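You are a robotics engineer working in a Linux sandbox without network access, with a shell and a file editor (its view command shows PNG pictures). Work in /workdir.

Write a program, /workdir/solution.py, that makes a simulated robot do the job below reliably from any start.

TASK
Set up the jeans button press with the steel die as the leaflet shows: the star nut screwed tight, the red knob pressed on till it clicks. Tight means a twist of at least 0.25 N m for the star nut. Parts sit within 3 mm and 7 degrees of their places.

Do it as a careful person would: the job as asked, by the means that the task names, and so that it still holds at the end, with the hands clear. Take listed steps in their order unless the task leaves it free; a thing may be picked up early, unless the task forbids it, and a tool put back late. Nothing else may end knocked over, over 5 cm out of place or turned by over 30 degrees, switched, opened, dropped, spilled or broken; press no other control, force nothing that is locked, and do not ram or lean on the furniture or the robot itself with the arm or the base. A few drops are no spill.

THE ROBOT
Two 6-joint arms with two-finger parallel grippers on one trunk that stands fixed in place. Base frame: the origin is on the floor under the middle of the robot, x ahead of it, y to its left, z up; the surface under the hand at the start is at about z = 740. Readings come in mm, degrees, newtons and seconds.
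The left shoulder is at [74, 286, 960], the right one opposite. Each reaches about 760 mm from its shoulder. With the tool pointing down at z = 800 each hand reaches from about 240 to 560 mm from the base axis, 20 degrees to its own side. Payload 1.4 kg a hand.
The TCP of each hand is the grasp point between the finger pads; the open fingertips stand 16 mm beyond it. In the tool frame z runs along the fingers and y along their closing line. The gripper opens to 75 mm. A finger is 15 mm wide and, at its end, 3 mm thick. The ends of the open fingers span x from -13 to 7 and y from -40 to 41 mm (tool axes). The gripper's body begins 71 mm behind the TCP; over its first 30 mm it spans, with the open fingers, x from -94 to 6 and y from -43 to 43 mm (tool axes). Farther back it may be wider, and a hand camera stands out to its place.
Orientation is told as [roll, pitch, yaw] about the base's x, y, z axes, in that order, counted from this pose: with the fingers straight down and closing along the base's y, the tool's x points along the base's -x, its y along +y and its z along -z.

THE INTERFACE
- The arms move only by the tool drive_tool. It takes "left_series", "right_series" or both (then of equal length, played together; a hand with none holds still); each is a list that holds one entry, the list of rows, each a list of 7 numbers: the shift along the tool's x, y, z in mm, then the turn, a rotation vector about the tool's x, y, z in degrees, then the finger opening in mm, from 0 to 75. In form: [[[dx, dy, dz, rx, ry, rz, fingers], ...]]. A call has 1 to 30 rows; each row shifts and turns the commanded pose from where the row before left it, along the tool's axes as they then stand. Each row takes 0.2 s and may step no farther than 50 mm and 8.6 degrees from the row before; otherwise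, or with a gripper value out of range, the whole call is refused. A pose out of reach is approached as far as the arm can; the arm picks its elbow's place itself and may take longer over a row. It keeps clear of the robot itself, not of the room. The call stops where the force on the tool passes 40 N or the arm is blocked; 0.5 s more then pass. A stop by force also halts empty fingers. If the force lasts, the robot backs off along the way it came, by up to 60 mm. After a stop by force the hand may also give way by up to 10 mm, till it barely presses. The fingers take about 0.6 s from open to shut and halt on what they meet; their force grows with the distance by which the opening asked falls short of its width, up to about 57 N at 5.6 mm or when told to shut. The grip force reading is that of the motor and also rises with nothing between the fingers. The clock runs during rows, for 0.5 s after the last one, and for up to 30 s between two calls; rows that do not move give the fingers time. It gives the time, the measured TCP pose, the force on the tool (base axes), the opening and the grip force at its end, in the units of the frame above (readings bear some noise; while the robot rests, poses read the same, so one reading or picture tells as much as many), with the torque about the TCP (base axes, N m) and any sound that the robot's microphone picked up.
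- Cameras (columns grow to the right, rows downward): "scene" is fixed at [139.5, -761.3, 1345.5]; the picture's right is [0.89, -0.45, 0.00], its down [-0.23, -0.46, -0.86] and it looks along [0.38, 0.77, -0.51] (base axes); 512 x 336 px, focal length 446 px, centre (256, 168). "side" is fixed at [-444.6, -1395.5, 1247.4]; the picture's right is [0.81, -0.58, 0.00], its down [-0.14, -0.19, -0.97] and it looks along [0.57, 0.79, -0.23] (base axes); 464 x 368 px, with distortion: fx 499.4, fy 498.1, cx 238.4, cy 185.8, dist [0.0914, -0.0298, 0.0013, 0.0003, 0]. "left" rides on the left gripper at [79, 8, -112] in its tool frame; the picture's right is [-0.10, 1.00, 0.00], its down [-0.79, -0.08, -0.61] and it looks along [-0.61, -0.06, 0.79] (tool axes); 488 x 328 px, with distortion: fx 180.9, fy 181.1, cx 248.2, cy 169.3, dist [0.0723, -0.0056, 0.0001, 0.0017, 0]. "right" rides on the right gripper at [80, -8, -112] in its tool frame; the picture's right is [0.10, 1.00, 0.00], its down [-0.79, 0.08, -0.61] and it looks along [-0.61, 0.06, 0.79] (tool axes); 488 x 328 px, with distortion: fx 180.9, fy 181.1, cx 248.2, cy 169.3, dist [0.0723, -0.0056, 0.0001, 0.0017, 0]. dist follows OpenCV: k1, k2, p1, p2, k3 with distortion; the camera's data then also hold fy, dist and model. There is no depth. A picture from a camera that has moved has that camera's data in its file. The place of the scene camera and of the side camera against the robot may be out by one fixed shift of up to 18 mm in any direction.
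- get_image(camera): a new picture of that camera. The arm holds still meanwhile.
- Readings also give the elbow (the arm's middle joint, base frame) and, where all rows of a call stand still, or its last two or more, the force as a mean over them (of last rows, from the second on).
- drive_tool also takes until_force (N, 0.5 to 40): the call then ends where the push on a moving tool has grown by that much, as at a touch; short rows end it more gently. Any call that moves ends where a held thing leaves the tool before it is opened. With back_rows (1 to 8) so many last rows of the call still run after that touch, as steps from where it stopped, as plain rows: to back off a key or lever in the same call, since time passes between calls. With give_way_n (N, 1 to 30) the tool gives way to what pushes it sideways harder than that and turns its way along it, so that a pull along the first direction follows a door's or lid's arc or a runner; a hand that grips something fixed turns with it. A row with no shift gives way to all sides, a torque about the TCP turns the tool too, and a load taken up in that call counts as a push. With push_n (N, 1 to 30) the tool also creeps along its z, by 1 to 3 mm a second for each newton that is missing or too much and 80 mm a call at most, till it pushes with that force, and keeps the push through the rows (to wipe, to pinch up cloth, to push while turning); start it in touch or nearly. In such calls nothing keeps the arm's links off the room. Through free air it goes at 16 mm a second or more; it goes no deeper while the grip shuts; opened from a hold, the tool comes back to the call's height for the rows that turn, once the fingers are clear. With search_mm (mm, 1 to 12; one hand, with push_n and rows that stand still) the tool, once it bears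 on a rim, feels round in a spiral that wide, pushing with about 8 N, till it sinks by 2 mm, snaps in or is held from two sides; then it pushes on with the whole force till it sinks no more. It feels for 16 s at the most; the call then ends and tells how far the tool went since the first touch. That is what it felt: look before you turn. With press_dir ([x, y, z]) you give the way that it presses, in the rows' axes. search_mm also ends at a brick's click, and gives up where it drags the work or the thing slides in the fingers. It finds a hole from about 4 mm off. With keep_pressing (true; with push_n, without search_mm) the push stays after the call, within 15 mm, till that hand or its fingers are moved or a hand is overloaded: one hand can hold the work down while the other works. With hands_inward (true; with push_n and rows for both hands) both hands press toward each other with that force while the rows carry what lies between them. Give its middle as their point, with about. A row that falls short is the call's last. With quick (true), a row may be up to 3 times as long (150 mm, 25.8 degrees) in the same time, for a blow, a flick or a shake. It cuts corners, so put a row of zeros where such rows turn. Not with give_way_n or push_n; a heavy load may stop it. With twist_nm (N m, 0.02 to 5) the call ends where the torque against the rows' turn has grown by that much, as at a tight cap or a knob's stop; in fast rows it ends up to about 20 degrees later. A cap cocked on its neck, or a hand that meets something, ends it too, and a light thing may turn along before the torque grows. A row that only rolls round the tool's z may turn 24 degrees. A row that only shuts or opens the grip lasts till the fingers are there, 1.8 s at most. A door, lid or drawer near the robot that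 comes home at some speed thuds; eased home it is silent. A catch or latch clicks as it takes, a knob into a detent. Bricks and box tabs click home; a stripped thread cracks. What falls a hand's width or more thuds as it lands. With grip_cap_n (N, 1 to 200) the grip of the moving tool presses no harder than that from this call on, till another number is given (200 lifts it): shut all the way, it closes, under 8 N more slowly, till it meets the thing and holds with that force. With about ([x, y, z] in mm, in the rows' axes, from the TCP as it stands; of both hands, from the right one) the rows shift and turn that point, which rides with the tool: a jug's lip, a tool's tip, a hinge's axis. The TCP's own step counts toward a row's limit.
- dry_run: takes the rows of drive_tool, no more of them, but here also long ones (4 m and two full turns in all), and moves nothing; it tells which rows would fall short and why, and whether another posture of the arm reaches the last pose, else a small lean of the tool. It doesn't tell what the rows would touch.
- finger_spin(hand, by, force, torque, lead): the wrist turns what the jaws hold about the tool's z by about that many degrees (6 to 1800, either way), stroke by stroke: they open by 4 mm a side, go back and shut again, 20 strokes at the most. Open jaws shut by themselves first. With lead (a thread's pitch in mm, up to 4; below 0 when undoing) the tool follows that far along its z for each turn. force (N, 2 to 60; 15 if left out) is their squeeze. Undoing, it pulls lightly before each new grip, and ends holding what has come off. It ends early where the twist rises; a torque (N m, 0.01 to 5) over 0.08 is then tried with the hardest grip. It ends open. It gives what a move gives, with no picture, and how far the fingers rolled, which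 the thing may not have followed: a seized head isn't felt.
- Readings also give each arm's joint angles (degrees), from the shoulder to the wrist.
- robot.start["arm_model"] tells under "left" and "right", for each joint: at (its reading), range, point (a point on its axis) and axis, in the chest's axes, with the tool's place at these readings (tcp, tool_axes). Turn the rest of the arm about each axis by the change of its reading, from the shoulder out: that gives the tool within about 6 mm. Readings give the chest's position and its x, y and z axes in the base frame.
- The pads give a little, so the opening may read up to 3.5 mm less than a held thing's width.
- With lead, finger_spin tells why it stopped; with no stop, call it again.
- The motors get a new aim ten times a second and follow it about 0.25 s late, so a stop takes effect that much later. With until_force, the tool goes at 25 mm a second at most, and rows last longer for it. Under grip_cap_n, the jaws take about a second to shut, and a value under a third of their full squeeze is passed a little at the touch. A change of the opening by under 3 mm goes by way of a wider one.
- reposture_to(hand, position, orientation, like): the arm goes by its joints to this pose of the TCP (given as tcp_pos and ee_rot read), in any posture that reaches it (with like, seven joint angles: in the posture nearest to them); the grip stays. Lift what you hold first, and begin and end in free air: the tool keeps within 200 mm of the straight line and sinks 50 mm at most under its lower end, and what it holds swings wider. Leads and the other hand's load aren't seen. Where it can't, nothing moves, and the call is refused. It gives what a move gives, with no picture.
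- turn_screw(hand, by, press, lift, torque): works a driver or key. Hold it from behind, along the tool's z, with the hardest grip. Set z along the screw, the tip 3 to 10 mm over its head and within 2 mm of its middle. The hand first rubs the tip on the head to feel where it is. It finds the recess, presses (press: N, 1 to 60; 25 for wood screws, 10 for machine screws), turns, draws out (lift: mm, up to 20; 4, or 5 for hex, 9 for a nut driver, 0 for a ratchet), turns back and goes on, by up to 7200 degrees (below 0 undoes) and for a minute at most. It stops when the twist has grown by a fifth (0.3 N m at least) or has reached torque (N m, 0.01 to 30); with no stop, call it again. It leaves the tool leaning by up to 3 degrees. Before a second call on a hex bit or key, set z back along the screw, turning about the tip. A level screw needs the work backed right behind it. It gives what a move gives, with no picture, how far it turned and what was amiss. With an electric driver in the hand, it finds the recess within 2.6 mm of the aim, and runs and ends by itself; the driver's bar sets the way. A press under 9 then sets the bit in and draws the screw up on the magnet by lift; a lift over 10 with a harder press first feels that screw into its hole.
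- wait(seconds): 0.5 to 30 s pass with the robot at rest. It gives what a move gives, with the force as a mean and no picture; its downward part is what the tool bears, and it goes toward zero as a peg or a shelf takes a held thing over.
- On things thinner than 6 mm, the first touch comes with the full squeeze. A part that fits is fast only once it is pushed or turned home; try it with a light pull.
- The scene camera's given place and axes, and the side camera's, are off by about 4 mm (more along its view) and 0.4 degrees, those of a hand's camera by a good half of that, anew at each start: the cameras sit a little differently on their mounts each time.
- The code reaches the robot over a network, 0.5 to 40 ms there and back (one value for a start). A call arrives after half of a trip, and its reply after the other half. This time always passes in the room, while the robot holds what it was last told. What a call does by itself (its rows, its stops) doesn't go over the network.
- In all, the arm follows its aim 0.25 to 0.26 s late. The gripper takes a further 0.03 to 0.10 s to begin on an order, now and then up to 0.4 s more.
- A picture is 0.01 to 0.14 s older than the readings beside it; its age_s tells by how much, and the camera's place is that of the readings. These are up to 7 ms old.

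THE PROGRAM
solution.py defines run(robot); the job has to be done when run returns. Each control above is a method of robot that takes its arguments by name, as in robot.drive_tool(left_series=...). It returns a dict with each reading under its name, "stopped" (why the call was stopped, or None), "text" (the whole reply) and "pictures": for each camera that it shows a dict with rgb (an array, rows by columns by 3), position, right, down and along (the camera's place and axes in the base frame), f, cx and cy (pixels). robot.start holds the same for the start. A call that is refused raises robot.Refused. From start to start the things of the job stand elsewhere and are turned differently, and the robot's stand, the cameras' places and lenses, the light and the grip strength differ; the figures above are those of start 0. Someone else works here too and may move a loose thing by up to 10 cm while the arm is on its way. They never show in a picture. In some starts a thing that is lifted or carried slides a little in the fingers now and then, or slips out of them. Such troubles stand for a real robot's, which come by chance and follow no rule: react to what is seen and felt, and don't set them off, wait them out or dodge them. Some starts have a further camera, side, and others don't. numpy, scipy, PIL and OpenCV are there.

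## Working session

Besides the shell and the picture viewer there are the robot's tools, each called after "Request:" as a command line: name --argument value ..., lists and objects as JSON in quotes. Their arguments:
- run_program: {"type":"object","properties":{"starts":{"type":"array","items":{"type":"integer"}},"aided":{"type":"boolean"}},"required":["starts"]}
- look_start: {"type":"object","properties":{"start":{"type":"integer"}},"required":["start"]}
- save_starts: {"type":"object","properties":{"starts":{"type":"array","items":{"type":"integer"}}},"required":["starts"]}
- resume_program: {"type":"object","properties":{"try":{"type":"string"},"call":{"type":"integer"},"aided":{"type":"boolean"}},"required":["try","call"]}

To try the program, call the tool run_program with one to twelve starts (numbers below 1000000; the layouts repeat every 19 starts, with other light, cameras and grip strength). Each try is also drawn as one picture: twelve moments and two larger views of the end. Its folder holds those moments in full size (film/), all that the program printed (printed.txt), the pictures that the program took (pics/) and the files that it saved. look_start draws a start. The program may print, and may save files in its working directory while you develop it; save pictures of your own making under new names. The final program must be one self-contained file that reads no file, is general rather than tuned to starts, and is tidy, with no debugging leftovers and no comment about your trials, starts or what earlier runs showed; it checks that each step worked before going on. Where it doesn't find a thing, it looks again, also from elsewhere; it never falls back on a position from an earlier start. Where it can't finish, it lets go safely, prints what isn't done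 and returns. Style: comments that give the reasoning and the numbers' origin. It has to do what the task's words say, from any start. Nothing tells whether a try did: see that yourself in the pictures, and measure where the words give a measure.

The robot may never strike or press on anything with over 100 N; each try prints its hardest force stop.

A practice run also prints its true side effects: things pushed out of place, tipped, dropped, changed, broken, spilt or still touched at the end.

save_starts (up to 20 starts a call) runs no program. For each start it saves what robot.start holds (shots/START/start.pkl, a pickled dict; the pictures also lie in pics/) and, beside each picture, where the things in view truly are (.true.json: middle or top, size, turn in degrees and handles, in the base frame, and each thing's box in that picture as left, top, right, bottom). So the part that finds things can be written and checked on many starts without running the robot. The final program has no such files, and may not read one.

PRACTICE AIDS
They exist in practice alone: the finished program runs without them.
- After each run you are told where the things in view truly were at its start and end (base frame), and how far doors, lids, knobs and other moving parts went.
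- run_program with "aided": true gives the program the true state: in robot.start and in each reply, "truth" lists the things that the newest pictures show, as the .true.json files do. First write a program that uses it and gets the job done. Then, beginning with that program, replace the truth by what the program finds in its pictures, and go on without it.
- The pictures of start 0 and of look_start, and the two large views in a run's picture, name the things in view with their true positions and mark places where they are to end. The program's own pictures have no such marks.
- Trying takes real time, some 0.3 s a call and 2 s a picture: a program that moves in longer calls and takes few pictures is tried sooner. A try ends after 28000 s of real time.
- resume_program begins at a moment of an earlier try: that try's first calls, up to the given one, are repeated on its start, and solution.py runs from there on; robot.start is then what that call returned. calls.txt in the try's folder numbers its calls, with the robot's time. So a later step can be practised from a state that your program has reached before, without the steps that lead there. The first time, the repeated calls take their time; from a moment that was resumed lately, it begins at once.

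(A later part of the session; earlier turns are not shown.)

```bash
cd /workdir; cat src/00_head.py src/05_errors.py src/10_geom.py src/20_shape.py src/22_parts.py src/24_handling.py
```

```text
"""Sets up the jeans button press."""
import math
from collections import namedtuple

import cv2
import numpy as np
from numpy.lib.stride_tricks import sliding_window_view
from scipy.spatial import ConvexHull, cKDTree
from scipy.spatial.distance import cdist
from scipy.spatial.transform import Rotation

PIXEL_ORIGIN = -0.28
FRAME = 64

GAMMA = 1.7

class Stuck(Exception):
    """A step cannot be done the way it was planned."""


class Lost(Stuck):
    """A part is not where it was thought to be, on the table or in the fingers."""


# ----------------------------------------------------------------------------------------------
# Geometry. Poses are 4x4 matrices in mm. A twist is (shift in mm, rotation vector in radians).
# ----------------------------------------------------------------------------------------------
DEG = math.pi / 180
EX, EY, EZ = np.eye(3)
FINGERS_DOWN = np.diag([-1.0, 1.0, -1.0])


def norm(v):
    return float(np.linalg.norm(v))


def unit(v):
    v = np.asarray(v, float)
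    return v / np.maximum(np.linalg.norm(v, axis=-1, keepdims=True), 1e-12)


def dots(a, b):
    return (a * b).sum(-1)


def cross(a, b):
    """np.cross for 3-vectors, without its overhead."""
    return a[..., [1, 2, 0]] * b[..., [2, 0, 1]] - a[..., [2, 0, 1]] * b[..., [1, 2, 0]]


def wrap(degrees, period=360.0):
    return (degrees + period / 2) % period - period / 2


def rot(vector):
    return cv2.Rodrigues(np.array(vector, float))[0]


def rotvec(R):
    return Rotation.from_matrix(R).as_rotvec()


def skew(v):
    return np.array([[0, -v[2], v[1]], [v[2], 0, -v[0]], [-v[1], v[0], 0]])


def pose(p=(0, 0, 0), R=None):
    T = np.eye(4)
    T[:3, 3] = p
    if R is not None:
        T[:3, :3] = R
    return T


def poses(p, R):
    """Many poses at once, from (..., 3) places and (..., 3, 3) axes."""
    T = np.zeros(np.broadcast_shapes(np.shape(p)[:-1], np.shape(R)[:-2]) + (4, 4))
    T[..., :3, :3], T[..., :3, 3], T[..., 3, 3] = R, p, 1
    return T


def upright(p, yaw=0.0):
    return pose(p, rot(EZ * yaw * DEG))


def inverse(T):
    return pose(-T[:3, :3].T @ T[:3, 3], T[:3, :3].T)


def apply(T, points):
    return np.asarray(points, float) @ T[:3, :3].T + T[:3, 3]


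def shifted(T, by):
    return poses(T[..., :3, 3] + by, T[..., :3, :3])


def twisted(T, twist):
    """T shifted and turned about its own origin; the twist is given in the outer axes."""
    return pose(T[:3, 3] + twist[:3], rot(twist[3:]) @ T[:3, :3])


def twist_between(A, B):
    return np.r_[B[:3, 3] - A[:3, 3], rotvec(B[:3, :3] @ A[:3, :3].T)]


def carried(lever):
    """Turns a twist about one point into the same motion about a point `lever` away."""
    M = np.eye(6)
    M[:3, 3:] = -skew(lever)
    return M


def both(R):
    """Turns a twist's axes by R."""
    M = np.zeros((6, 6))
    M[:3, :3] = M[3:, 3:] = R
    return M


def spread(shift, turn):
    """Covariance of a twist from its standard deviations in mm and degrees."""
    return np.diag(np.r_[np.broadcast_to(shift, 3), np.broadcast_to(turn, 3) * DEG] ** 2.0)


def yaw_of(T):
    return math.atan2(T[1, 0], T[0, 0]) / DEG


def tilt_of(T):
    return math.acos(min(1.0, max(-1.0, T[2, 2]))) / DEG


def heading(v):
    return math.atan2(v[1], v[0]) / DEG


def towards(yaw):
    return np.array([math.cos(yaw * DEG), math.sin(yaw * DEG), 0.0])


def facing(T):
    """The yaw and lean of a tool, as tool_axes takes them."""
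    ahead = unit(cross(T[:3, 1], EZ))
    return heading(ahead), math.atan2(T[:3, 2] @ ahead, -T[2, 2]) / DEG


def tool_axes(yaw, lean):
    """Tool axes with a level closing line. The hand faces `yaw`, with its camera at its back;
    a positive `lean` swings the fingers forward and lowers the camera."""
    return rot(EZ * yaw * DEG) @ rot(-EY * lean * DEG) @ FINGERS_DOWN


# ----------------------------------------------------------------------------------------------
# Shapes: what outline a thing shows to a camera, and what room it takes up.
# ----------------------------------------------------------------------------------------------
BLUE, RED, BRASS, WOOD, DARK, STEEL, CLOTH = range(7)
# Least and greatest log(R/G), log(B/G) and log brightness of each paint, with the table at 0.
PAINT_TONES = {BLUE: ((-1.2, 0.17, -9), (-0.2, 0.9, 9)), RED: ((0.6, -0.4, -9), (3, 0.25, 9)),
               BRASS: ((0.04, -3, -9), (0.4, -0.35, -0.35)), WOOD: ((0.15, -0.55, -1.2), (0.42, -0.2, 9)),
               DARK: ((-0.25, -0.25, -9), (0.25, 0.25, -0.85)), STEEL: ((-0.25, -0.2, -9), (0.15, 0.2, 9)),
               CLOTH: ((0.2, -3, -1.2), (0.55, -0.62, 9))}
# For each paint, two sums of (R, G, B) that rise outward across its outline. The first is about zero
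# on the paint in any light and more on the pale table. The second is the paint's own colour with
# its sign turned, for dark backgrounds. Steel mirrors its surroundings: any change counts.
PAINT_WEIGHTS = np.array([[[1.25, 0, -0.25], [0.4, 0, -0.7]], [[-0.1, 0.55, 0.55], [-0.5, 0.25, 0.25]],
                          [[-0.1, 0, 1.1], [-0.6, 0, 0.6]], [[-0.4, 0, 1.4], [-0.4, 0, 0.4]],
                          [[0.3, 0.4, 0.3], [0, 0, 1]], [[0.35, 0.4, 0.25], [-0.35, -0.4, -0.25]]], np.float32)


def rectangle(length, width, x=0.0, y=0.0):
    return np.array([[-1, -1], [1, -1], [1, 1], [-1, 1]]) * [length / 2, width / 2] + [x, y]


def circle(radius, x=0.0, y=0.0, count=32):
    a = np.arange(count) * 2 * math.pi / count
    return np.c_[x + radius * np.cos(a), y + radius * np.sin(a)]


class Shape:
    """A list of pairs of neighbouring surface points with their normals: the outline runs
    between the two wherever one faces the camera and the other faces away. Rims of holes show
    whenever their face does. Upright boxes and cylinders stand for the bulk."""

    def __init__(self, paint):
        self.paint = paint
        self.pairs = np.zeros((0, 14))      # point a, point b, normal a, normal b, rounding, paint
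        self.rims = np.zeros((0, 8))        # point, tangent, paint, z of its face's normal
        self.boxes = []                     # low corner, high corner
        self.cylinders = []                 # x, least and greatest radius, foot, top

    def _add(self, a, b, na, nb, rounding, paint):
        columns = np.hstack(np.broadcast_arrays(a, b, na, nb))
        tail = [rounding, self.paint if paint is None else paint]
        self.pairs = np.r_[self.pairs, np.c_[columns, np.tile(tail, (len(columns), 1))]]

    @staticmethod
    def _along(a, b):
        count = max(1, round(norm(b - a) / (2.0 if norm(b - a) < 60 else 3.0)))
        return a + (b - a) * ((np.arange(count) + 0.5) / count)[:, None]

    def box(self, length, width, foot, top, x=0.0, y=0.0, rounding=1.0, paint=None):
        core = rectangle(length - 2 * rounding, width - 2 * rounding, x, y)
        sides = [-EY, EX, EY, -EX]
        for i in range(4):
            a, b = core[i], core[(i + 1) % 4]
            for z, face in ((foot + rounding, -EZ), (top - rounding, EZ)):
                edge = self._along(np.r_[a, z], np.r_[b, z])
                self._add(edge, edge, sides[i], face, rounding, paint)
            edge = self._along(np.r_[a, foot + rounding], np.r_[a, top - rounding])
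            self._add(edge, edge, sides[i - 1], sides[i], rounding, paint)
        self.boxes.append((np.array([x - length / 2, y - width / 2, foot]),
                           np.array([x + length / 2, y + width / 2, top])))
        return self

    def lathe(self, profile, x=0.0, paint=None, lobes=None, count=36):
        """A turned body from (radius, height) points, foot first. `lobes` scales the radius
        with the angle."""
        profile = np.array(profile, float)
        a = np.arange(count) * 2 * math.pi / count
        ring = np.c_[np.cos(a), np.sin(a), 0 * a] * (lobes(a)[:, None] if lobes else 1.0)
        tangent = unit(np.roll(ring, -1, 0) - np.roll(ring, 1, 0))
        rings = [ring * r + [x, 0, z] for r, z in profile]
        bands = [unit(cross(tangent, high - low)) for low, high in zip(rings, rings[1:])]
        for points, below, above in zip(rings, [-EZ] + bands, bands + [EZ]):
            convex = dots(cross(below + 0 * ring, above + 0 * ring), tangent).mean() < 0
            if convex:
                self._add(points, points, below, above, 0.0, paint)
        for i, normal in enumerate(bands):
            (r0, z0), (r1, z1) = profile[i], profile[i + 1]
            if z1 > z0:
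                steps = max(1, round(math.hypot(r1 - r0, z1 - z0) / 2.0))
                for share in (np.arange(steps) + 0.5) / steps:
                    points = rings[i] + share * (rings[i + 1] - rings[i])
                    self._add(points, np.roll(points, -1, 0), normal, np.roll(normal, -1, 0), 0.0, paint)
                self.cylinders.append((x, min(r0, r1) * np.linalg.norm(ring, axis=1).min(), max(r0, r1), z0, z1))
        return self

    def rim(self, polygon, z, paint=DARK, faces=1):
        """An edge within a level face that looks up (1) or down (-1), as round the mouth of a hole.
        The polygon runs anticlockwise."""
        for a, b in zip(polygon, np.roll(polygon, -1, 0)):
            points = self._along(np.r_[a, z], np.r_[b, z])
            rest = np.tile(np.r_[faces * unit(b - a), 0, paint, faces], (len(points), 1))
            self.rims = np.r_[self.rims, np.c_[points, rest]]
        return self

    def done(self):
        points = self.pairs[:, :3] + self.pairs[:, 12:13] * (self.pairs[:, 6:9] + self.pairs[:, 9:12])
        self.low, self.high = points.min(0), points.max(0)
        self.middle = (self.low + self.high) / 2
        self.reach = np.linalg.norm(points - self.middle, axis=1).max()
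        self.height = self.high[2]
        self.points = points
        return self

    def outline(self, eye):
        """Points, outward normals and paints of the outline seen from `eye` (own axes)."""
        p = self.pairs
        fa, fb = dots(p[:, 6:9], eye - p[:, 0:3]), dots(p[:, 9:12], eye - p[:, 3:6])
        turns = fa * fb < 0
        p, share = p[turns], (fa[turns] / (fa[turns] - fb[turns]))[:, None]
        normals = unit(p[:, 6:9] + share * (p[:, 9:12] - p[:, 6:9]))
        points = p[:, 0:3] + share * (p[:, 3:6] - p[:, 0:3]) + normals * p[:, 12:13]
        # A rim seen at under 15 degrees is too flat an ellipse to tell its two sides apart.
        r = self.rims[unit(eye - self.rims[:, :3])[:, 2] * self.rims[:, 7] > 0.26]
        points = np.r_[points, r[:, :3]]
        normals = np.r_[normals, unit(cross(r[:, 3:6], eye - r[:, :3]))]
        paints = np.r_[p[:, 13], r[:, 6]].astype(int)
        lifted = points + np.r_[normals[:len(p)] * 0.8, r[:, 7:] * EZ * 0.3]
        seen = ~self.hides(lifted, eye)
        return points[seen], normals[seen], paints[seen]

    def hides(self, points, eye, margin=0.0):
        """Which of the sight lines from `points` to `eye` pass through the bulk?"""
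        hidden = np.zeros(len(points), bool)
        d = eye - points
        d[np.abs(d) < 1e-9] = 1e-9
        for low, high in self.boxes:
            t0, t1 = (low - margin - points) / d, (high + margin - points) / d
            hidden |= np.maximum(np.minimum(t0, t1).max(1), 0) < np.minimum(np.maximum(t0, t1).min(1), 1)
        level = dots(d[:, :2], d[:, :2])
        for x, radius, _, foot, top in self.cylinders:
            off = points[:, :2] - [x, 0]
            nearest = -dots(off, d[:, :2]) / level
            half = np.sqrt(np.maximum(nearest ** 2 - (dots(off, off) - (radius + margin) ** 2) / level, 0))
            t0, t1 = (foot - margin - points[:, 2]) / d[:, 2], (top + margin - points[:, 2]) / d[:, 2]
            hidden |= (np.maximum(np.maximum(nearest - half, np.minimum(t0, t1)), 0)
                       < np.minimum(np.minimum(nearest + half, np.maximum(t0, t1)), 1))
        return hidden

    def distance(self, points):
        """From points (own axes) to the bulk; negative inside."""
        beyond = [np.maximum(low - points, points - high) for low, high in self.boxes]
        for x, _, radius, foot, top in self.cylinders:
            z = points[:, 2]
            beyond.append(np.c_[np.hypot(points[:, 0] - x, points[:, 1]) - radius, np.maximum(foot - z, z - top)])
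        return np.min([np.linalg.norm(b.clip(0), axis=1) + np.minimum(b.max(1), 0) for b in beyond], 0)


# Sizes in mm, measured by fitting these outlines to hand-camera pictures. Each part's origin is
# the middle of its underside. The base's lies under the die hole, with x toward the post; the
# head's x runs from its round hole to its square one.
TABLE_Z = 740.0
PLATE_TOP, POST_X, POST_TOP, STUD_TOP = 20.0, 76.0, 97.0, 105.0
LEAFLET_SLOPE = 54.5        # degrees; the leaflet's x runs up the sheet from the middle of its foot


def base_shape():
    shape = Shape(BLUE).box(145, 80, 0, PLATE_TOP, 37.4, rounding=2.2).rim(circle(7.3, count=20), PLATE_TOP)
    for x in (-10, 85):
        for y in (-49, 49):
            shape.box(24, 26, 0, 8, x, y)
    shape.box(17.8, 17.8, PLATE_TOP - 3, POST_TOP, POST_X, paint=STEEL)
    return shape.lathe([(4.8, POST_TOP - 2), (4.8, STUD_TOP)], POST_X, STEEL, count=16)


SHAPES = {name: shape.done() for name, shape in {
    "base": base_shape(),
    "block": (Shape(WOOD).box(160.2, 48.3, 0, 30.2).box(170, 64, 0, 3.8, rounding=0.3)
              .lathe([(11, 29), (11, 44)], paint=DARK, count=24)),        # with the eyelet die in it
    "leaflet": Shape(STEEL).box(300, 420, -2, 0, 150, rounding=0.2),      # paler or darker than its ground
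    "die": (Shape(STEEL).lathe([(6, 0), (6, 12), (11, 12), (11, 24.6), (1, 26)], count=32)
            .rim(circle(10.5), 25, STEEL).rim(circle(10.8), 12, STEEL, -1).rim(circle(5.8, count=18), 0, STEEL, -1)),
    "ring": Shape(BRASS).lathe([(16, 0), (16, 17.7)], count=48),
    "riser": (Shape(DARK).box(31.9, 31.9, 0, 51, rounding=2.3)
              .rim(rectangle(20.2, 20.2), 51).rim(rectangle(20.2, 20.2), 0, faces=-1)),
    "head": (Shape(BLUE).box(111.7, 35.8, 0, 28, rounding=2.9)
             .rim(rectangle(18.5, 18.5, POST_X / 2), 28).rim(circle(10.8, -POST_X / 2), 28)
             .rim(rectangle(18.5, 18.5, POST_X / 2), 0, faces=-1).rim(circle(7, -POST_X / 2, count=20), 0, faces=-1)),
    "nut": (Shape(DARK).lathe([(11, 0), (11, 10)], paint=BRASS, count=24)
            .lathe([(22.8, 10), (22.8, 19.7)], lobes=lambda a: 0.887 + 0.113 * np.cos(6 * a), count=72)),
    "spring": Shape(STEEL).lathe([(8.7, 0.3), (8.7, 27.5)], count=28),
    "ram": (Shape(STEEL).lathe([(6, 0), (6, 62), (12, 62), (12, 75.5), (5, 75.5), (5, 85.5)], count=28)
            .rim(circle(11.7), 75.5, STEEL)),
    "knob": Shape(RED).lathe([(10.8, 0), (10.8, 6.5), (17.2, 12), (19.1, 17), (19.5, 22), (18.7, 26),
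                              (15, 30), (6, 32.3), (1, 33)], count=48),
}.items()}


# ----------------------------------------------------------------------------------------------
# Handling: how each part can lie, be held and be fitted.
# ----------------------------------------------------------------------------------------------
PINCH = np.array([0.0, 0.0, 9.0])       # the point of the pads that holds a part: 6 mm from the tips
ROUND = 24                              # a round part is tried in steps of 15 degrees
LEANS = np.arange(-180, 180, 5)


class Handling:
    """`turns`: how often the part repeats round its axis; `flips`: whether it is the same upside
    down. `grips`: (point, closing line, width, reluctance). `downs`: the sides it can rest on."""

    def __init__(self, name, turns, flips, grips, downs):
        shape = SHAPES[name]
        self.turns, self.round = turns, turns == ROUND
        same = [upright((0, 0, 0), 360 * k / turns) for k in range(turns)]
        self.symmetries = np.array(same + [T @ pose(EZ * shape.height, rot(EY * math.pi)) for T in same] * flips)
        self.tools, self.widths, self.reluctance = [], [], []
        for point, closing, width, reluctance in grips:
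            x = EX if abs(closing[2]) > 0.5 else cross(closing, EZ)
            for lean in LEANS:
                R = np.c_[x, closing, cross(x, closing)] @ tool_axes(0, lean)
                self.tools.append(pose(point - R @ PINCH, R))
                self.widths.append(width)
                self.reluctance.append(reluctance)
        self.tools, self.widths, self.reluctance = map(np.array, (self.tools, self.widths, self.reluctance))
        self.rests = []         # poses on a surface at z = 0, with the middle over the origin
        for down in unit(downs):
            y = EZ if abs(down[1]) > 0.5 else EY
            R = np.array([cross(y, -down), y, -down])
            self.rests.append(pose([*-(R @ shape.middle)[:2], (shape.points @ down).max()], R))


# Grips leave the fingertips 2 mm or more above whatever the part is set on. The slanting rests
# are those on two rims: the ram on its foot and collar, the nut and knob on hub and edge.
HANDLING = {name: Handling(name, *how) for name, how in {
    "die": (ROUND, False, [(EZ * 21.5, EY, 22, 0), (EZ * 5, EY, 12, 1)], [-EZ, EX, EZ]),
    "ring": (ROUND, True, [(EZ * 12.5, EY, 32, 0)], [-EZ, EX]),
    "riser": (4, True, [(EZ * 37, EY, 32, 0)], [-EZ, EX]),
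    "head": (1, False, [(EZ * 14, s * axis, width, 0) for axis, width in ((EY, 36), (EZ, 28)) for s in (1, -1)],
             [-EZ, EZ, EY, -EY, EX, -EX]),
    "nut": (ROUND, False, [(EZ * 15, EY, 44, 0), (EZ * 4, EY, 22, 2)], [-EZ, EZ, (0.65, 0, -0.76)]),
    "spring": (ROUND, True, [(EZ * 21, EY, 18, 0)], [-EZ, EX]),
    "ram": (ROUND, False, [(EZ * 68, EY, 24, 0), (EZ * 48, EY, 12, 2)], [-EZ, (1, 0, -0.097), EZ]),
    "knob": (ROUND, False, [(EZ * 20, EY, 39, 0)], [-EZ, EZ, (0.88, 0, -0.47)]),
}.items()}

# Where each part belongs, in the leaflet's order: its place in the base's axes, how far it slides
# in from where it can first touch, and its weight (N, from the force readings while it is held).
Seat = namedtuple("Seat", "place stroke weight")
SEATS = {
    "die": Seat((0, 0, PLATE_TOP - 12), 12.0, 0.45),
    "ring": Seat((0, 0, PLATE_TOP), 13.0, 0.6),
    "riser": Seat((POST_X, 0, PLATE_TOP), POST_TOP - PLATE_TOP, 2.7),
    "head": Seat((POST_X / 2, 0, 70), POST_TOP - 70, 2.5),
    "nut": Seat((POST_X, 0, 98), STUD_TOP - 98, 0.3),
    "spring": Seat((0, 0, 93), 5.0, 0.2),
    "ram": Seat((0, 0, 57.5), 63.5, 0.6),
    "knob": Seat((0, 0, 133.5), 10.0, 0.4),
}
```

```bash
cd /workdir; cat src/25_camera.py src/30_kin.py src/40_state.py src/45_arm.py
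```

```text
# ----------------------------------------------------------------------------------------------
# Pictures
# ----------------------------------------------------------------------------------------------
def sample(image, pixels, border=cv2.BORDER_REPLICATE):
    """The image at (rows, columns, 2) pixel places, between pixels too."""
    return cv2.remap(image, np.ascontiguousarray(pixels, np.float32), None, cv2.INTER_CUBIC, borderMode=border)


class Picture:
    def __init__(self, camera, data):
        self.camera = camera
        self.focal = np.array([data["f"], data.get("fy", data["f"])], float)
        self.centre = np.array([data["cx"], data["cy"]], float) + PIXEL_ORIGIN
        self.dist = np.array(data.get("dist", np.zeros(5)), float)
        u, _, vt = np.linalg.svd(np.array([data["right"], data["down"], data["along"]], float).T)
        self.told = pose(data["position"], u @ vt)
        self.rgb = np.asarray(data["rgb"])
        self.size = np.array(self.rgb.shape[1::-1])
        self.image = self._balanced(self.rgb.astype(np.float32)) ** np.float32(GAMMA)
        self._slopes, self._patches = {}, {}

    @staticmethod
    def _balanced(rgb):
        """Scale the colours so that the grey table, the commonest bright colour, reads 1."""
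        flat = rgb[::4, ::4].reshape(-1, 3) + 1
        bright = flat[flat.sum(1) > 0.6 * np.percentile(flat.sum(1), 85)]
        tint = np.log(bright[:, [0, 2]] / bright[:, 1:2])
        mode = np.median(tint, 0)
        for width in (0.1, 0.05, 0.04):
            weight = np.exp(-dots(tint - mode, tint - mode) / (2 * width ** 2)) + 1e-9
            mode = weight @ tint / weight.sum()
        return rgb / (weight @ bright / weight.sum()).astype(np.float32)

    @staticmethod
    def _evener(colours):
        """Undoes GAMMA for the strength of an edge, so that edges in the shade count too."""
        return (colours.mean(-1).clip(0) + 0.02) ** (1 / GAMMA - 1) / GAMMA

    def project(self, points):
        """Pixels of points in the camera's axes; those far out of view get a place off the picture."""
        k1, k2, p1, p2, k3 = self.dist
        depth = np.maximum(points[..., 2], 1e-3)
        x, y = points[..., 0] / depth, points[..., 1] / depth
        r2 = x * x + y * y
        gain = 1 + r2 * (k1 + r2 * (k2 + r2 * k3))
        lens = np.stack([x * gain + 2 * p1 * x * y + p2 * (r2 + 2 * x * x),
                         y * gain + p1 * (r2 + 2 * y * y) + 2 * p2 * x * y], -1)
        return np.where((r2 < 6)[..., None], lens * self.focal + self.centre, -999.0)

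    def rays(self, pixels):
        """Unit sight lines through pixels, in the camera's axes."""
        pixels = np.asarray(pixels, float)
        K = np.array([[self.focal[0], 0, self.centre[0]], [0, self.focal[1], self.centre[1]], [0, 0, 1]])
        flat = cv2.undistortPointsIter(pixels.reshape(-1, 1, 2), K, self.dist, None, None,
                                       (cv2.TERM_CRITERIA_COUNT, 12, 0)).reshape(-1, 2)
        return unit(np.c_[flat, np.ones(len(flat))]).reshape(pixels.shape[:-1] + (3,))

    def inside(self, pixels, border=3):
        return ((pixels > border) & (pixels < self.size - 1 - border)).all(-1)

    def pixels(self, points):
        """Pixels of points in the room."""
        return self.project(apply(inverse(self.pose), points))

    def screened(self, points):
        """Which points in the room do the arms hide? The arms keep their place in the picture when
        its pose is corrected later."""
        points = apply(self.first_pose @ inverse(self.pose), points)
        return np.any([screen.hides(points, self.first_pose[:3, 3]) for screen in self.screens], 0)

    def patches(self, paint):
        """How much (0 to 1) each pixel looks like a paint. Steel is as grey as the table, but
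        mottled in both directions, which neither the table nor a straight edge is."""
        if paint not in self._patches:
            colours = self.image ** (1 / GAMMA) + 0.03
            r, g, b, mean = np.log([*np.moveaxis(colours, 2, 0), colours.mean(2)])
            patches = cv2.inRange(np.dstack([r - g, b - g, mean]), *np.array(PAINT_TONES[paint], float)) / np.float32(255)
            if paint == STEEL:
                mottle = np.sqrt(cv2.cornerMinEigenVal(np.log(colours.mean(2) + 0.3), 7).clip(0))
                patches *= mottle ** 2 / (mottle ** 2 + 0.04 ** 2)
            self._patches[paint] = cv2.GaussianBlur(patches, (0, 0), 1.0)
        return self._patches[paint]

    def trace(self, points, normals):
        """Outline points in the camera's axes -> pixels, outward unit normals in the picture,
        and how many pixels the outline moves for each mm along its normal."""
        pixels = self.project(points)
        along = self.project(points + 0.1 * unit(cross(normals, points))) - pixels
        across = self.project(points + 0.1 * normals) - pixels
        outward = unit(along[:, ::-1] * [1, -1])
        scale = dots(outward, across) * 10
        return pixels, outward * np.sign(scale)[:, None], np.abs(scale)

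    def edges(self, pixels, outward, paints, span):
        """The three clearest edges within `span` pixels across each outline point: their offsets
        (pixels, outward) and strengths (change per pixel, in table brightnesses)."""
        t = np.arange(-span - 1.5, span + 1.6, 0.5)
        line = pixels[:, None] + t[None, :, None] * outward[:, None]
        aside = 0.8 * outward[:, None, ::-1] * [1, -1]
        colours = sum(sample(self.image, line + k * aside) for k in (-1, 0, 1)) / 3
        level = colours @ PAINT_WEIGHTS[paints].swapaxes(1, 2)
        slope = (level[:, 4:] - level[:, :-4] + level[:, 3:-1] - level[:, 1:-3]).max(2) / 3
        before, here, after = slope[:, :-2], slope[:, 1:-1], slope[:, 2:]
        strength = np.where((here >= before) & (here > after), here, 0.0).clip(0)
        strength = strength * self._evener(colours[:, 3:-3])
        offset = t[3:-3] + (0.25 * (after - before) / np.maximum(2 * here - before - after, 1e-6)).clip(-0.3, 0.3)
        best = np.argsort(-strength, axis=1)[:, :3]
        return np.take_along_axis(offset, best, 1), np.take_along_axis(strength, best, 1)

    def slopes(self, paint):
        """The x and y slopes of a paint's two sums, with a blank frame round them."""
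        if paint not in self._slopes:
            smooth = cv2.GaussianBlur(self.image, (0, 0), 0.6)
            evener = self._evener(cv2.GaussianBlur(self.image, (0, 0), 1.0))
            self._slopes[paint] = [[np.pad(cv2.Sobel(smooth @ weights, -1, *order, scale=0.125) * evener, FRAME)
                                    for order in ((1, 0), (0, 1))] for weights in PAINT_WEIGHTS[paint]]
        return self._slopes[paint]

    def on_edge(self, paint, pick, nx, ny):
        """How clearly (0 to 1) an edge with the normal (nx, ny) shows at the places that `pick`
        takes out of a framed picture."""
        clear = 0.0
        for slopes in self.slopes(paint):
            gx, gy = map(pick, slopes)
            clear = np.maximum(clear, gx * nx + gy * ny - np.abs(gx * ny - gy * nx))
        return clear / (clear + (0.02 if paint == STEEL else 0.05))

    def shift_scores(self, pixels, outward, paints, span):
        """How well the outline lies on edges (0 to 1) for each whole shift of up to `span` pixels."""
        total = np.zeros((2 * span + 1,) * 2, np.float32)
        corner = np.rint(pixels).astype(int) + FRAME - span
        for paint in np.unique(paints):
            which = paints == paint
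            nx, ny = outward[which].astype(np.float32).T[:, :, None, None]
            columns, rows = corner[which].T
            total += self.on_edge(paint, lambda s: sliding_window_view(s, total.shape)[rows, columns], nx, ny).sum(0)
        return total / len(pixels)


# ----------------------------------------------------------------------------------------------
# Kinematics of one arm: a swivel, three pitch joints, a sideways wrist joint and a roll.
# ----------------------------------------------------------------------------------------------
MOVING_JOINTS = [0, 1, 3, 4, 5, 6]      # the third of the seven readings is a stand-in


class Linkage:
    def __init__(self, model, chest_position, side):
        self.side = side
        at = np.array(model["at"], float)[MOVING_JOINTS] * DEG
        points = np.array(model["point"], float)[MOVING_JOINTS] + chest_position
        axes = unit(np.array(model["axis"], float)[MOVING_JOINTS])
        self.limits = np.array(model["range"], float)[MOVING_JOINTS]
        self.foot = np.r_[points[0, :2], points[1, 2]]
        self.shoulder = norm(points[1] - self.foot)
        upper, fore = points[2] - points[1], points[3] - points[2]
        self.lengths = np.array([norm(upper), norm(fore)])
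        self.straight = at[2] - math.acos(unit(upper) @ unit(fore))      # elbow reading, arm stretched
        wrist = points[4] + axes[4] * ((points[5] - points[4]) @ axes[4])
        self.drop = norm(wrist - points[3])
        self.hand = np.array(model["tool_axes"]) @ (np.array(model["tcp"]) + chest_position - wrist)

    def forward(self, q):
        """Joint angles (..., 6; degrees) -> the tool's pose, and a point and the axis of each joint."""
        a, s = np.moveaxis(np.asarray(q) * DEG, -1, 0)[..., None], self.side
        out = np.cos(a[0]) * EX - s * np.sin(a[0]) * EY
        pitch = cross(EZ, out)
        upper, fore, link = (np.sin(t) * out + np.cos(t) * EZ
                             for t in (a[1], a[1] + a[2] - self.straight, a[1] + a[2] + a[3]))
        shoulder = self.foot + self.shoulder * out
        elbow = shoulder + self.lengths[0] * upper
        knuckle = elbow + self.lengths[1] * fore
        wrist = knuckle + self.drop * link
        x = cross(pitch, link)
        z = np.sin(a[4]) * link - s * np.cos(a[4]) * pitch
        turned = np.cos(a[5]) * x - s * np.sin(a[5]) * cross(z, x)
        R = np.stack([turned, cross(z, turned), z], -1)
        points = np.stack([self.foot + 0 * out, shoulder, elbow, knuckle, wrist, wrist], -2)
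        axes = np.stack([-s * EZ + 0 * out, pitch, pitch, pitch, -s * x, -s * z], -2)
        return poses(wrist + R @ self.hand, R), points, axes

    def joints(self, T):
        """Tool poses (..., 4, 4) -> joint angles with the elbow up. Beyond the arm's reach the
        elbow angle goes on falling, so that `slack` turns negative."""
        R, s = T[..., :3, :3], self.side
        wrist = T[..., :3, 3] - R @ self.hand - self.foot
        out = unit(wrist * [1, 1, 0])
        pitch = cross(EZ, out)
        z = R[..., 2]
        total = np.arctan2(dots(z, out), z[..., 2]) % (2 * math.pi)
        r = dots(wrist, out) - self.shoulder - self.drop * np.sin(total)
        h = wrist[..., 2] - self.drop * np.cos(total)
        upper, fore = self.lengths
        cosine = (r * r + h * h - upper ** 2 - fore ** 2) / (2 * upper * fore)
        bend = np.arccos(np.clip(cosine, -1, 1))
        lift = np.arctan2(r, h) - np.arctan2(fore * np.sin(bend), upper + fore * np.cos(bend))
        x = np.cos(total)[..., None] * out - np.sin(total)[..., None] * EZ
        return np.stack([-s * np.arctan2(out[..., 1], out[..., 0]), lift,
                         bend + self.straight - np.maximum(cosine - 1, 0), total - lift - bend - self.straight,
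                         np.arccos(np.clip(-s * dots(z, pitch), -1, 1)),
                         -s * np.arctan2(dots(R[..., 0], cross(z, x)), dots(R[..., 0], x))], -1) / DEG

    def slack(self, q):
        """Degrees left to the nearest joint limit. Within 12 degrees of straight the elbow gains
        under 3 mm of reach and the arm no longer follows its rows."""
        low = self.limits[:, 0].copy()
        low[2] = self.straight / DEG + 12
        return np.minimum(q - low, self.limits[:, 1] - q).min(-1)

    def jacobian(self, q, point):
        """The twist at `point` for one radian at each joint."""
        _, points, axes = self.forward(q)
        return np.c_[cross(axes, point - points), axes].T


# ----------------------------------------------------------------------------------------------
# What is known, and how well. One Kalman filter holds the arms' errors, the cameras' mounts and
# the places of all things, so that each picture improves all of them together. Its frame is the
# base frame made level with the table.
# ----------------------------------------------------------------------------------------------
class Belief:
    def __init__(self):
        self.x = np.zeros(0)
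        self.P = np.zeros((0, 0))

    def add(self, count):
        self.x, self.P = np.pad(self.x, (0, count)), np.pad(self.P, (0, count))
        return slice(len(self.x) - count, len(self.x))

    def reset(self, where, covariance, mean=0.0):
        self.x[where] = mean
        self.P[where] = self.P[:, where] = 0
        self.P[where, where] = covariance

    def fade(self, where, keep, covariance):
        """Let a passing error be partly forgotten, toward its usual spread."""
        self.x[where] *= keep
        self.P[where] *= keep
        self.P[:, where] *= keep
        self.P[where, where] += (1 - keep ** 2) * covariance


class Frame:
    """An uncertain pose, fixed in the room or riding on a parent (an arm or another frame)."""

    def __init__(self, belief, T, covariance, parent=None):
        self.belief, self.where = belief, belief.add(6)
        self.put(T, covariance, parent)

    def put(self, T, covariance, parent=None):
        self.guess, self.parent = T, parent
        self.belief.reset(self.where, covariance)

    def copy(self, other):
        """Stay where another frame is now, and share its errors."""
        T, J = other.locate()
        shared = J @ self.belief.P
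        self.put(T, 0.0)
        self.belief.P[self.where], self.belief.P[:, self.where] = shared, shared.T
        self.belief.P[self.where, self.where] = shared @ J.T

    def loosen(self, covariance):
        self.belief.P[self.where, self.where] += covariance

    @property
    def local(self):
        return twisted(self.guess, self.belief.x[self.where])

    @property
    def pose(self):
        return self.local if self.parent is None else self.parent.pose @ self.local

    def locate(self):
        """The pose in the room, and its twist for a unit change of each unknown."""
        outer, J = (np.eye(4), np.zeros((6, len(self.belief.x)))) if self.parent is None else self.parent.locate()
        T = outer @ self.local
        J = carried(T[:3, 3] - outer[:3, 3]) @ J
        J[:, self.where] = both(outer[:3, :3])
        return T, J


class Thing(Frame):
    def __init__(self, belief, name, T, covariance):
        super().__init__(belief, T, covariance)
        self.name, self.shape = name, SHAPES[name]

    @property
    def middle(self):
        return apply(self.pose, self.shape.middle)


# ----------------------------------------------------------------------------------------------
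# One arm: its readings, its errors and its body.
# ----------------------------------------------------------------------------------------------
# The joints act as springs (N m per radian), from the force readings while pressing on the table.
JOINT_STIFFNESS = np.array([80.0, 80.0, 80.0, 10.0, 10.0, 10.0])
# True against read joint angles, from a bundle adjustment of hand-camera pictures: mean and spread
# of the offsets (degrees), flex (degrees per N m of weight) and play to either side (degrees).
OFFSET_MEAN = np.array([0.0, 0.0, 0.15, -0.2, 0.0, 0.0])
OFFSET_SPREAD = np.array([0.4, 0.6, 0.6, 3.0, 2.0, 3.5])
FLEX = np.array([0.0, 0.07, 0.0, 0.35, 0.27, 0.0])
PLAY = np.array([0.1, 0.0, 0.0, 0.16, 0.12, 0.0])

# One finger, triangulated from its camera at several openings: (x, y outward from the pad, z) in
# the tool's axes. It is a wedge with a straight edge on the camera's side and a web behind.
FINGER_SECTIONS = np.array([[[6.5, 0, 15], [6.5, 2.4, 15], [-3.5, 2, 15], [-3.5, 0, 15]],
                            [[6.5, 1, -13], [6.5, 7.6, -13], [-29, 6, -13], [-29, 1, -13]],
                            [[6.5, 3, -56], [6.5, 25, -56], [-70, 25, -56], [-70, 3, -56]]])
# The finger's edges that its own camera sees against the table, and how many points to try on each.
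FINGER_EDGES = [([6.34, 2.9, 13], [6.27, 7.57, -13], 10), ([6.27, 7.57, -13], [6.41, 23.13, -50.5], 16),
                ([-49.4, 2.16, -35], [-8.1, -0.5, 10], 16), ([7, 0.8, 12.6], [7, 1.6, 12.6], 2)]
FINGER_PLANES = [ConvexHull(FINGER_SECTIONS[i:i + 2].reshape(-1, 3)).equations for i in (0, 1)]
PALM = Shape(DARK).box(102, 100, -100, -56, -43.5).lathe([(33, -200), (33, -100)], -44).done()
TIP_SPHERES = 24        # the first rows of Arm.hand_spheres lie on the last 20 mm of the fingers


class Arm:
    def __init__(self, belief, name, start):
        self.belief, self.name = belief, name
        self.side = 1 if name == "left" else -1
        self.linkage = Linkage(start["arm_model"][name], np.array(start["chest position"], float), self.side)
        self.offsets, self.footing, self.passing = belief.add(6), belief.add(6), belief.add(6)
        self.held = None
        self.swivel_play = 0.0
        self.q = self.linkage.joints(self._told(start))
        self.read(start)
        # Where the joints should be, what they were told (ahead of that under load), and the fingers.
        self.aim, self.told, self.jaws = self.q, self.q, 75.0
        belief.reset(self.offsets, np.diag(OFFSET_SPREAD ** 2), OFFSET_MEAN)
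        belief.reset(self.footing, spread([4, 4, 4], [0.3, 0.6, 0.4]), [0, -1, -2, 0, -0.85 * DEG, 0])
        belief.reset(self.passing, self.PASSING)
        # The fingertips are only millimetres off although the wrist is degrees off: at the start's
        # posture the offsets turn the hand about its TCP.
        self.pivot = self.linkage.jacobian(self.q, self._told(start)[:3, 3])[:3] * DEG
        # The mount is the one the robot tells, give or take 1.3 mm, and 3.5 mm along its view.
        told = inverse(self._told(start)) @ Picture(name, start["pictures"][name]).told
        self.mount = pose([79.5, 7.8 * self.side, -112.0], told[:3, :3])
        self.told_shift = self._told(start)[:3, :3] @ (told - self.mount)[:3, 3]
        axes = both(self.mount[:3, :3])
        self.camera = Frame(belief, self.mount, axes @ spread([1.3, 1.3, 3.5], 0.2) @ axes.T, self)

    PASSING = spread(0.6, 0.13)     # what the error model leaves unexplained at a posture

    def _told(self, readings):
        turn = Rotation.from_euler("xyz", readings[self.name + "_ee_rot"], degrees=True).as_matrix()
        return pose(readings[self.name + "_tcp_pos"], turn @ FINGERS_DOWN)

    def read(self, readings):
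        self.opening = float(readings[self.name + "_opening"])
        self.force = np.array(readings[self.name + "_force"], float)
        self.torque = np.array(readings[self.name + "_ft_torque"], float)
        self._moved_to(self.linkage.joints(self._told(readings)))

    def read_picture(self, picture):
        """The camera's told place is a finer reading of the joints than the TCP's."""
        self._moved_to(self.linkage.joints(shifted(picture.told, -self.told_shift) @ inverse(self.mount)))

    def _moved_to(self, q):
        step, self.q = q - self.q, q
        # No weight loads the swivel, so its play trails behind each move.
        self.swivel_play = float(np.clip(self.swivel_play - step[0], -PLAY[0], PLAY[0]))
        self.belief.fade(self.passing, math.exp(-math.sqrt(norm(step) / 25)), self.PASSING)

    def _joint_errors(self, q):
        T, points, axes = self.linkage.forward(q)
        # Rough masses (kg) of the upper arm, forearm, wrist and hand, and the joints that bear them.
        centres = [(points[..., i, :] + points[..., i + 1, :]) / 2 for i in (1, 2, 3)]
        centres.append(T[..., :3, 3] + T[..., :3, :3] @ np.array([-44, 0, -110.0]))
        load = sum(9.81e-3 * mass * dots(cross(centre[..., None, :] - points, -EZ), axes) * (np.arange(6) <= last)
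                   for centre, mass, last in zip(centres, (1.2, 0.85, 0.46, 1.0), (1, 2, 3, 5)))
        return self.belief.x[self.offsets] + FLEX * load + PLAY * np.tanh(load / 0.1)

    def _footing(self):
        x = self.belief.x
        R = rot(x[self.footing][3:])
        return pose(self.linkage.foot - R @ self.linkage.foot + x[self.footing][:3] - self.pivot @ x[self.offsets], R)

    def _true(self):
        q = self.q + self._joint_errors(self.q)
        q[0] += self.swivel_play
        return q, twisted(self._footing() @ self.linkage.forward(q)[0], self.belief.x[self.passing])

    @property
    def pose(self):
        """Where the tool truly is."""
        return self._true()[1]

    def locate(self):
        q, T = self._true()
        J = np.zeros((6, len(self.belief.x)))
        J[:, self.offsets] = self.linkage.jacobian(q, apply(inverse(self._footing()), T[:3, 3])) * DEG
        J[:3, self.offsets] -= self.pivot
        J[:, self.footing] = carried(T[:3, 3] - self.linkage.foot)
        J[:, self.passing] = np.eye(6)
        return T, J

    def joints_for(self, T):
        """The joint readings at which the tool truly has the poses T (..., 4, 4)."""
        q = self.linkage.joints(inverse(self._footing()) @ T)
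        return q - self._joint_errors(q)

    def pose_at(self, q):
        return self._footing() @ self.linkage.forward(q + self._joint_errors(q))[0]

    def give(self, q, lifts):
        """How far (degrees) the joints give at q when the hand lifts with (point in the tool's
        axes, newtons) pairs."""
        T, points, axes = self.linkage.forward(q)
        give = np.zeros_like(q)
        for point, force in lifts:
            lever = (T[..., :3, :3] @ point + T[..., :3, 3])[..., None, :] - points
            give += cross(axes, lever)[..., 2] / 1000 * force / JOINT_STIFFNESS / DEG
        return give

    def hand_spheres(self, opening):
        """(x, y, z, radius) rows that cover the hand, in the tool's axes."""
        tip, knee, root = FINGER_SECTIONS
        sections = [tip + share * (knee - tip) for share in (0, 0.33, 0.67)]
        sections += [knee + share * (root - knee) for share in (0, 0.25, 0.5, 0.75, 1)]
        finger = [[*p, 1] for section in sections for p in section]
        finger += [[*(section[1] + section[2]) / 2, 1] for section in sections[3:]]
        finger += [[x, 17, -63, 8] for x in (0, -22, -44, -66, -88)] + [[-88, 0, -63, 8]]
        rows = [[x, s * (y + opening / 2), z, r] for x, y, z, r in finger for s in (1, -1)]
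        rows += [[x, y, -80, 21] for x in (-13, -44, -76) for y in (-27, 0, 27)]
        rows += [[-80, 0, -108, 20], [-44, 0, -115, 36], [-44, 0, -145, 36], [-44, 0, -175, 38]]
        rows += [[x, 6 * self.side, -122, 8] for x in (5, 25, 45, 62)] + [[86.5, 8 * self.side, -121, 17]]
        return np.array(rows, float)

    def link_spheres(self, q):
        """Centres (..., 10, 3) and radii that cover the arm behind the hand."""
        _, p, axes = self.linkage.forward(q + self.belief.x[self.offsets])
        shoulder, elbow, knuckle, wrist = (p[..., i, :] for i in (1, 2, 3, 4))
        centres = [wrist + 50 * self.side * axes[..., 4, :]]
        centres += [knuckle + share * (elbow - knuckle) for share in (0, 0.2, 0.4, 0.6, 0.8, 1)]
        centres += [elbow + share * (shoulder - elbow) for share in (0.3, 0.6, 0.9)]
        return apply(self._footing(), np.stack(centres, -2)), np.array([42, 48, 42, 45, 52, 60, 60, 45, 45, 55.0])

    def spheres(self, q, opening=None):
        """Centres and radii for the hand and the arm at the joint readings q (..., 6)."""
        T, hand = self.pose_at(q), self.hand_spheres(self.opening if opening is None else opening)
        links, radii = self.link_spheres(q)
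        centres = hand[:, :3] @ np.swapaxes(T[..., :3, :3], -1, -2) + T[..., None, :3, 3]
        return np.concatenate([centres, links], -2), np.r_[hand[:, 3], radii]


class Screen:
    """An arm as it stood when a picture was taken, for what it hides there."""

    def __init__(self, arm, own_camera):
        self.into_tool, self.opening = inverse(arm.pose), arm.opening
        self.centres, self.radii = arm.link_spheres(arm.q)
        self.margin = 0.6 if own_camera else 1.5

    def hides(self, points, eye):
        sight = eye - points
        share = (dots(self.centres - points[:, None], sight[:, None]) / dots(sight, sight)[:, None]).clip(0, 1)
        miss = np.linalg.norm(points[:, None] + share[..., None] * sight[:, None] - self.centres, axis=2)
        points, eye = apply(self.into_tool, points), apply(self.into_tool, eye)
        hidden = (miss < self.radii).any(1) | PALM.hides(points, eye, self.margin)
        for side in (1, -1):
            start, end = (p * [1, side, 1] - EY * self.opening / 2 for p in (points, eye))
            for planes in FINGER_PLANES:
                outside = start @ planes[:, :3].T + planes[:, 3] - self.margin
                rate = (end - start) @ planes[:, :3].T
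                t = -outside / np.where(np.abs(rate) < 1e-9, 1e-9, rate)
                hidden |= np.where(rate < 0, t, 0).max(1).clip(0) < np.where(rate >= 0, t, 1).min(1).clip(None, 1)
        return hidden
```

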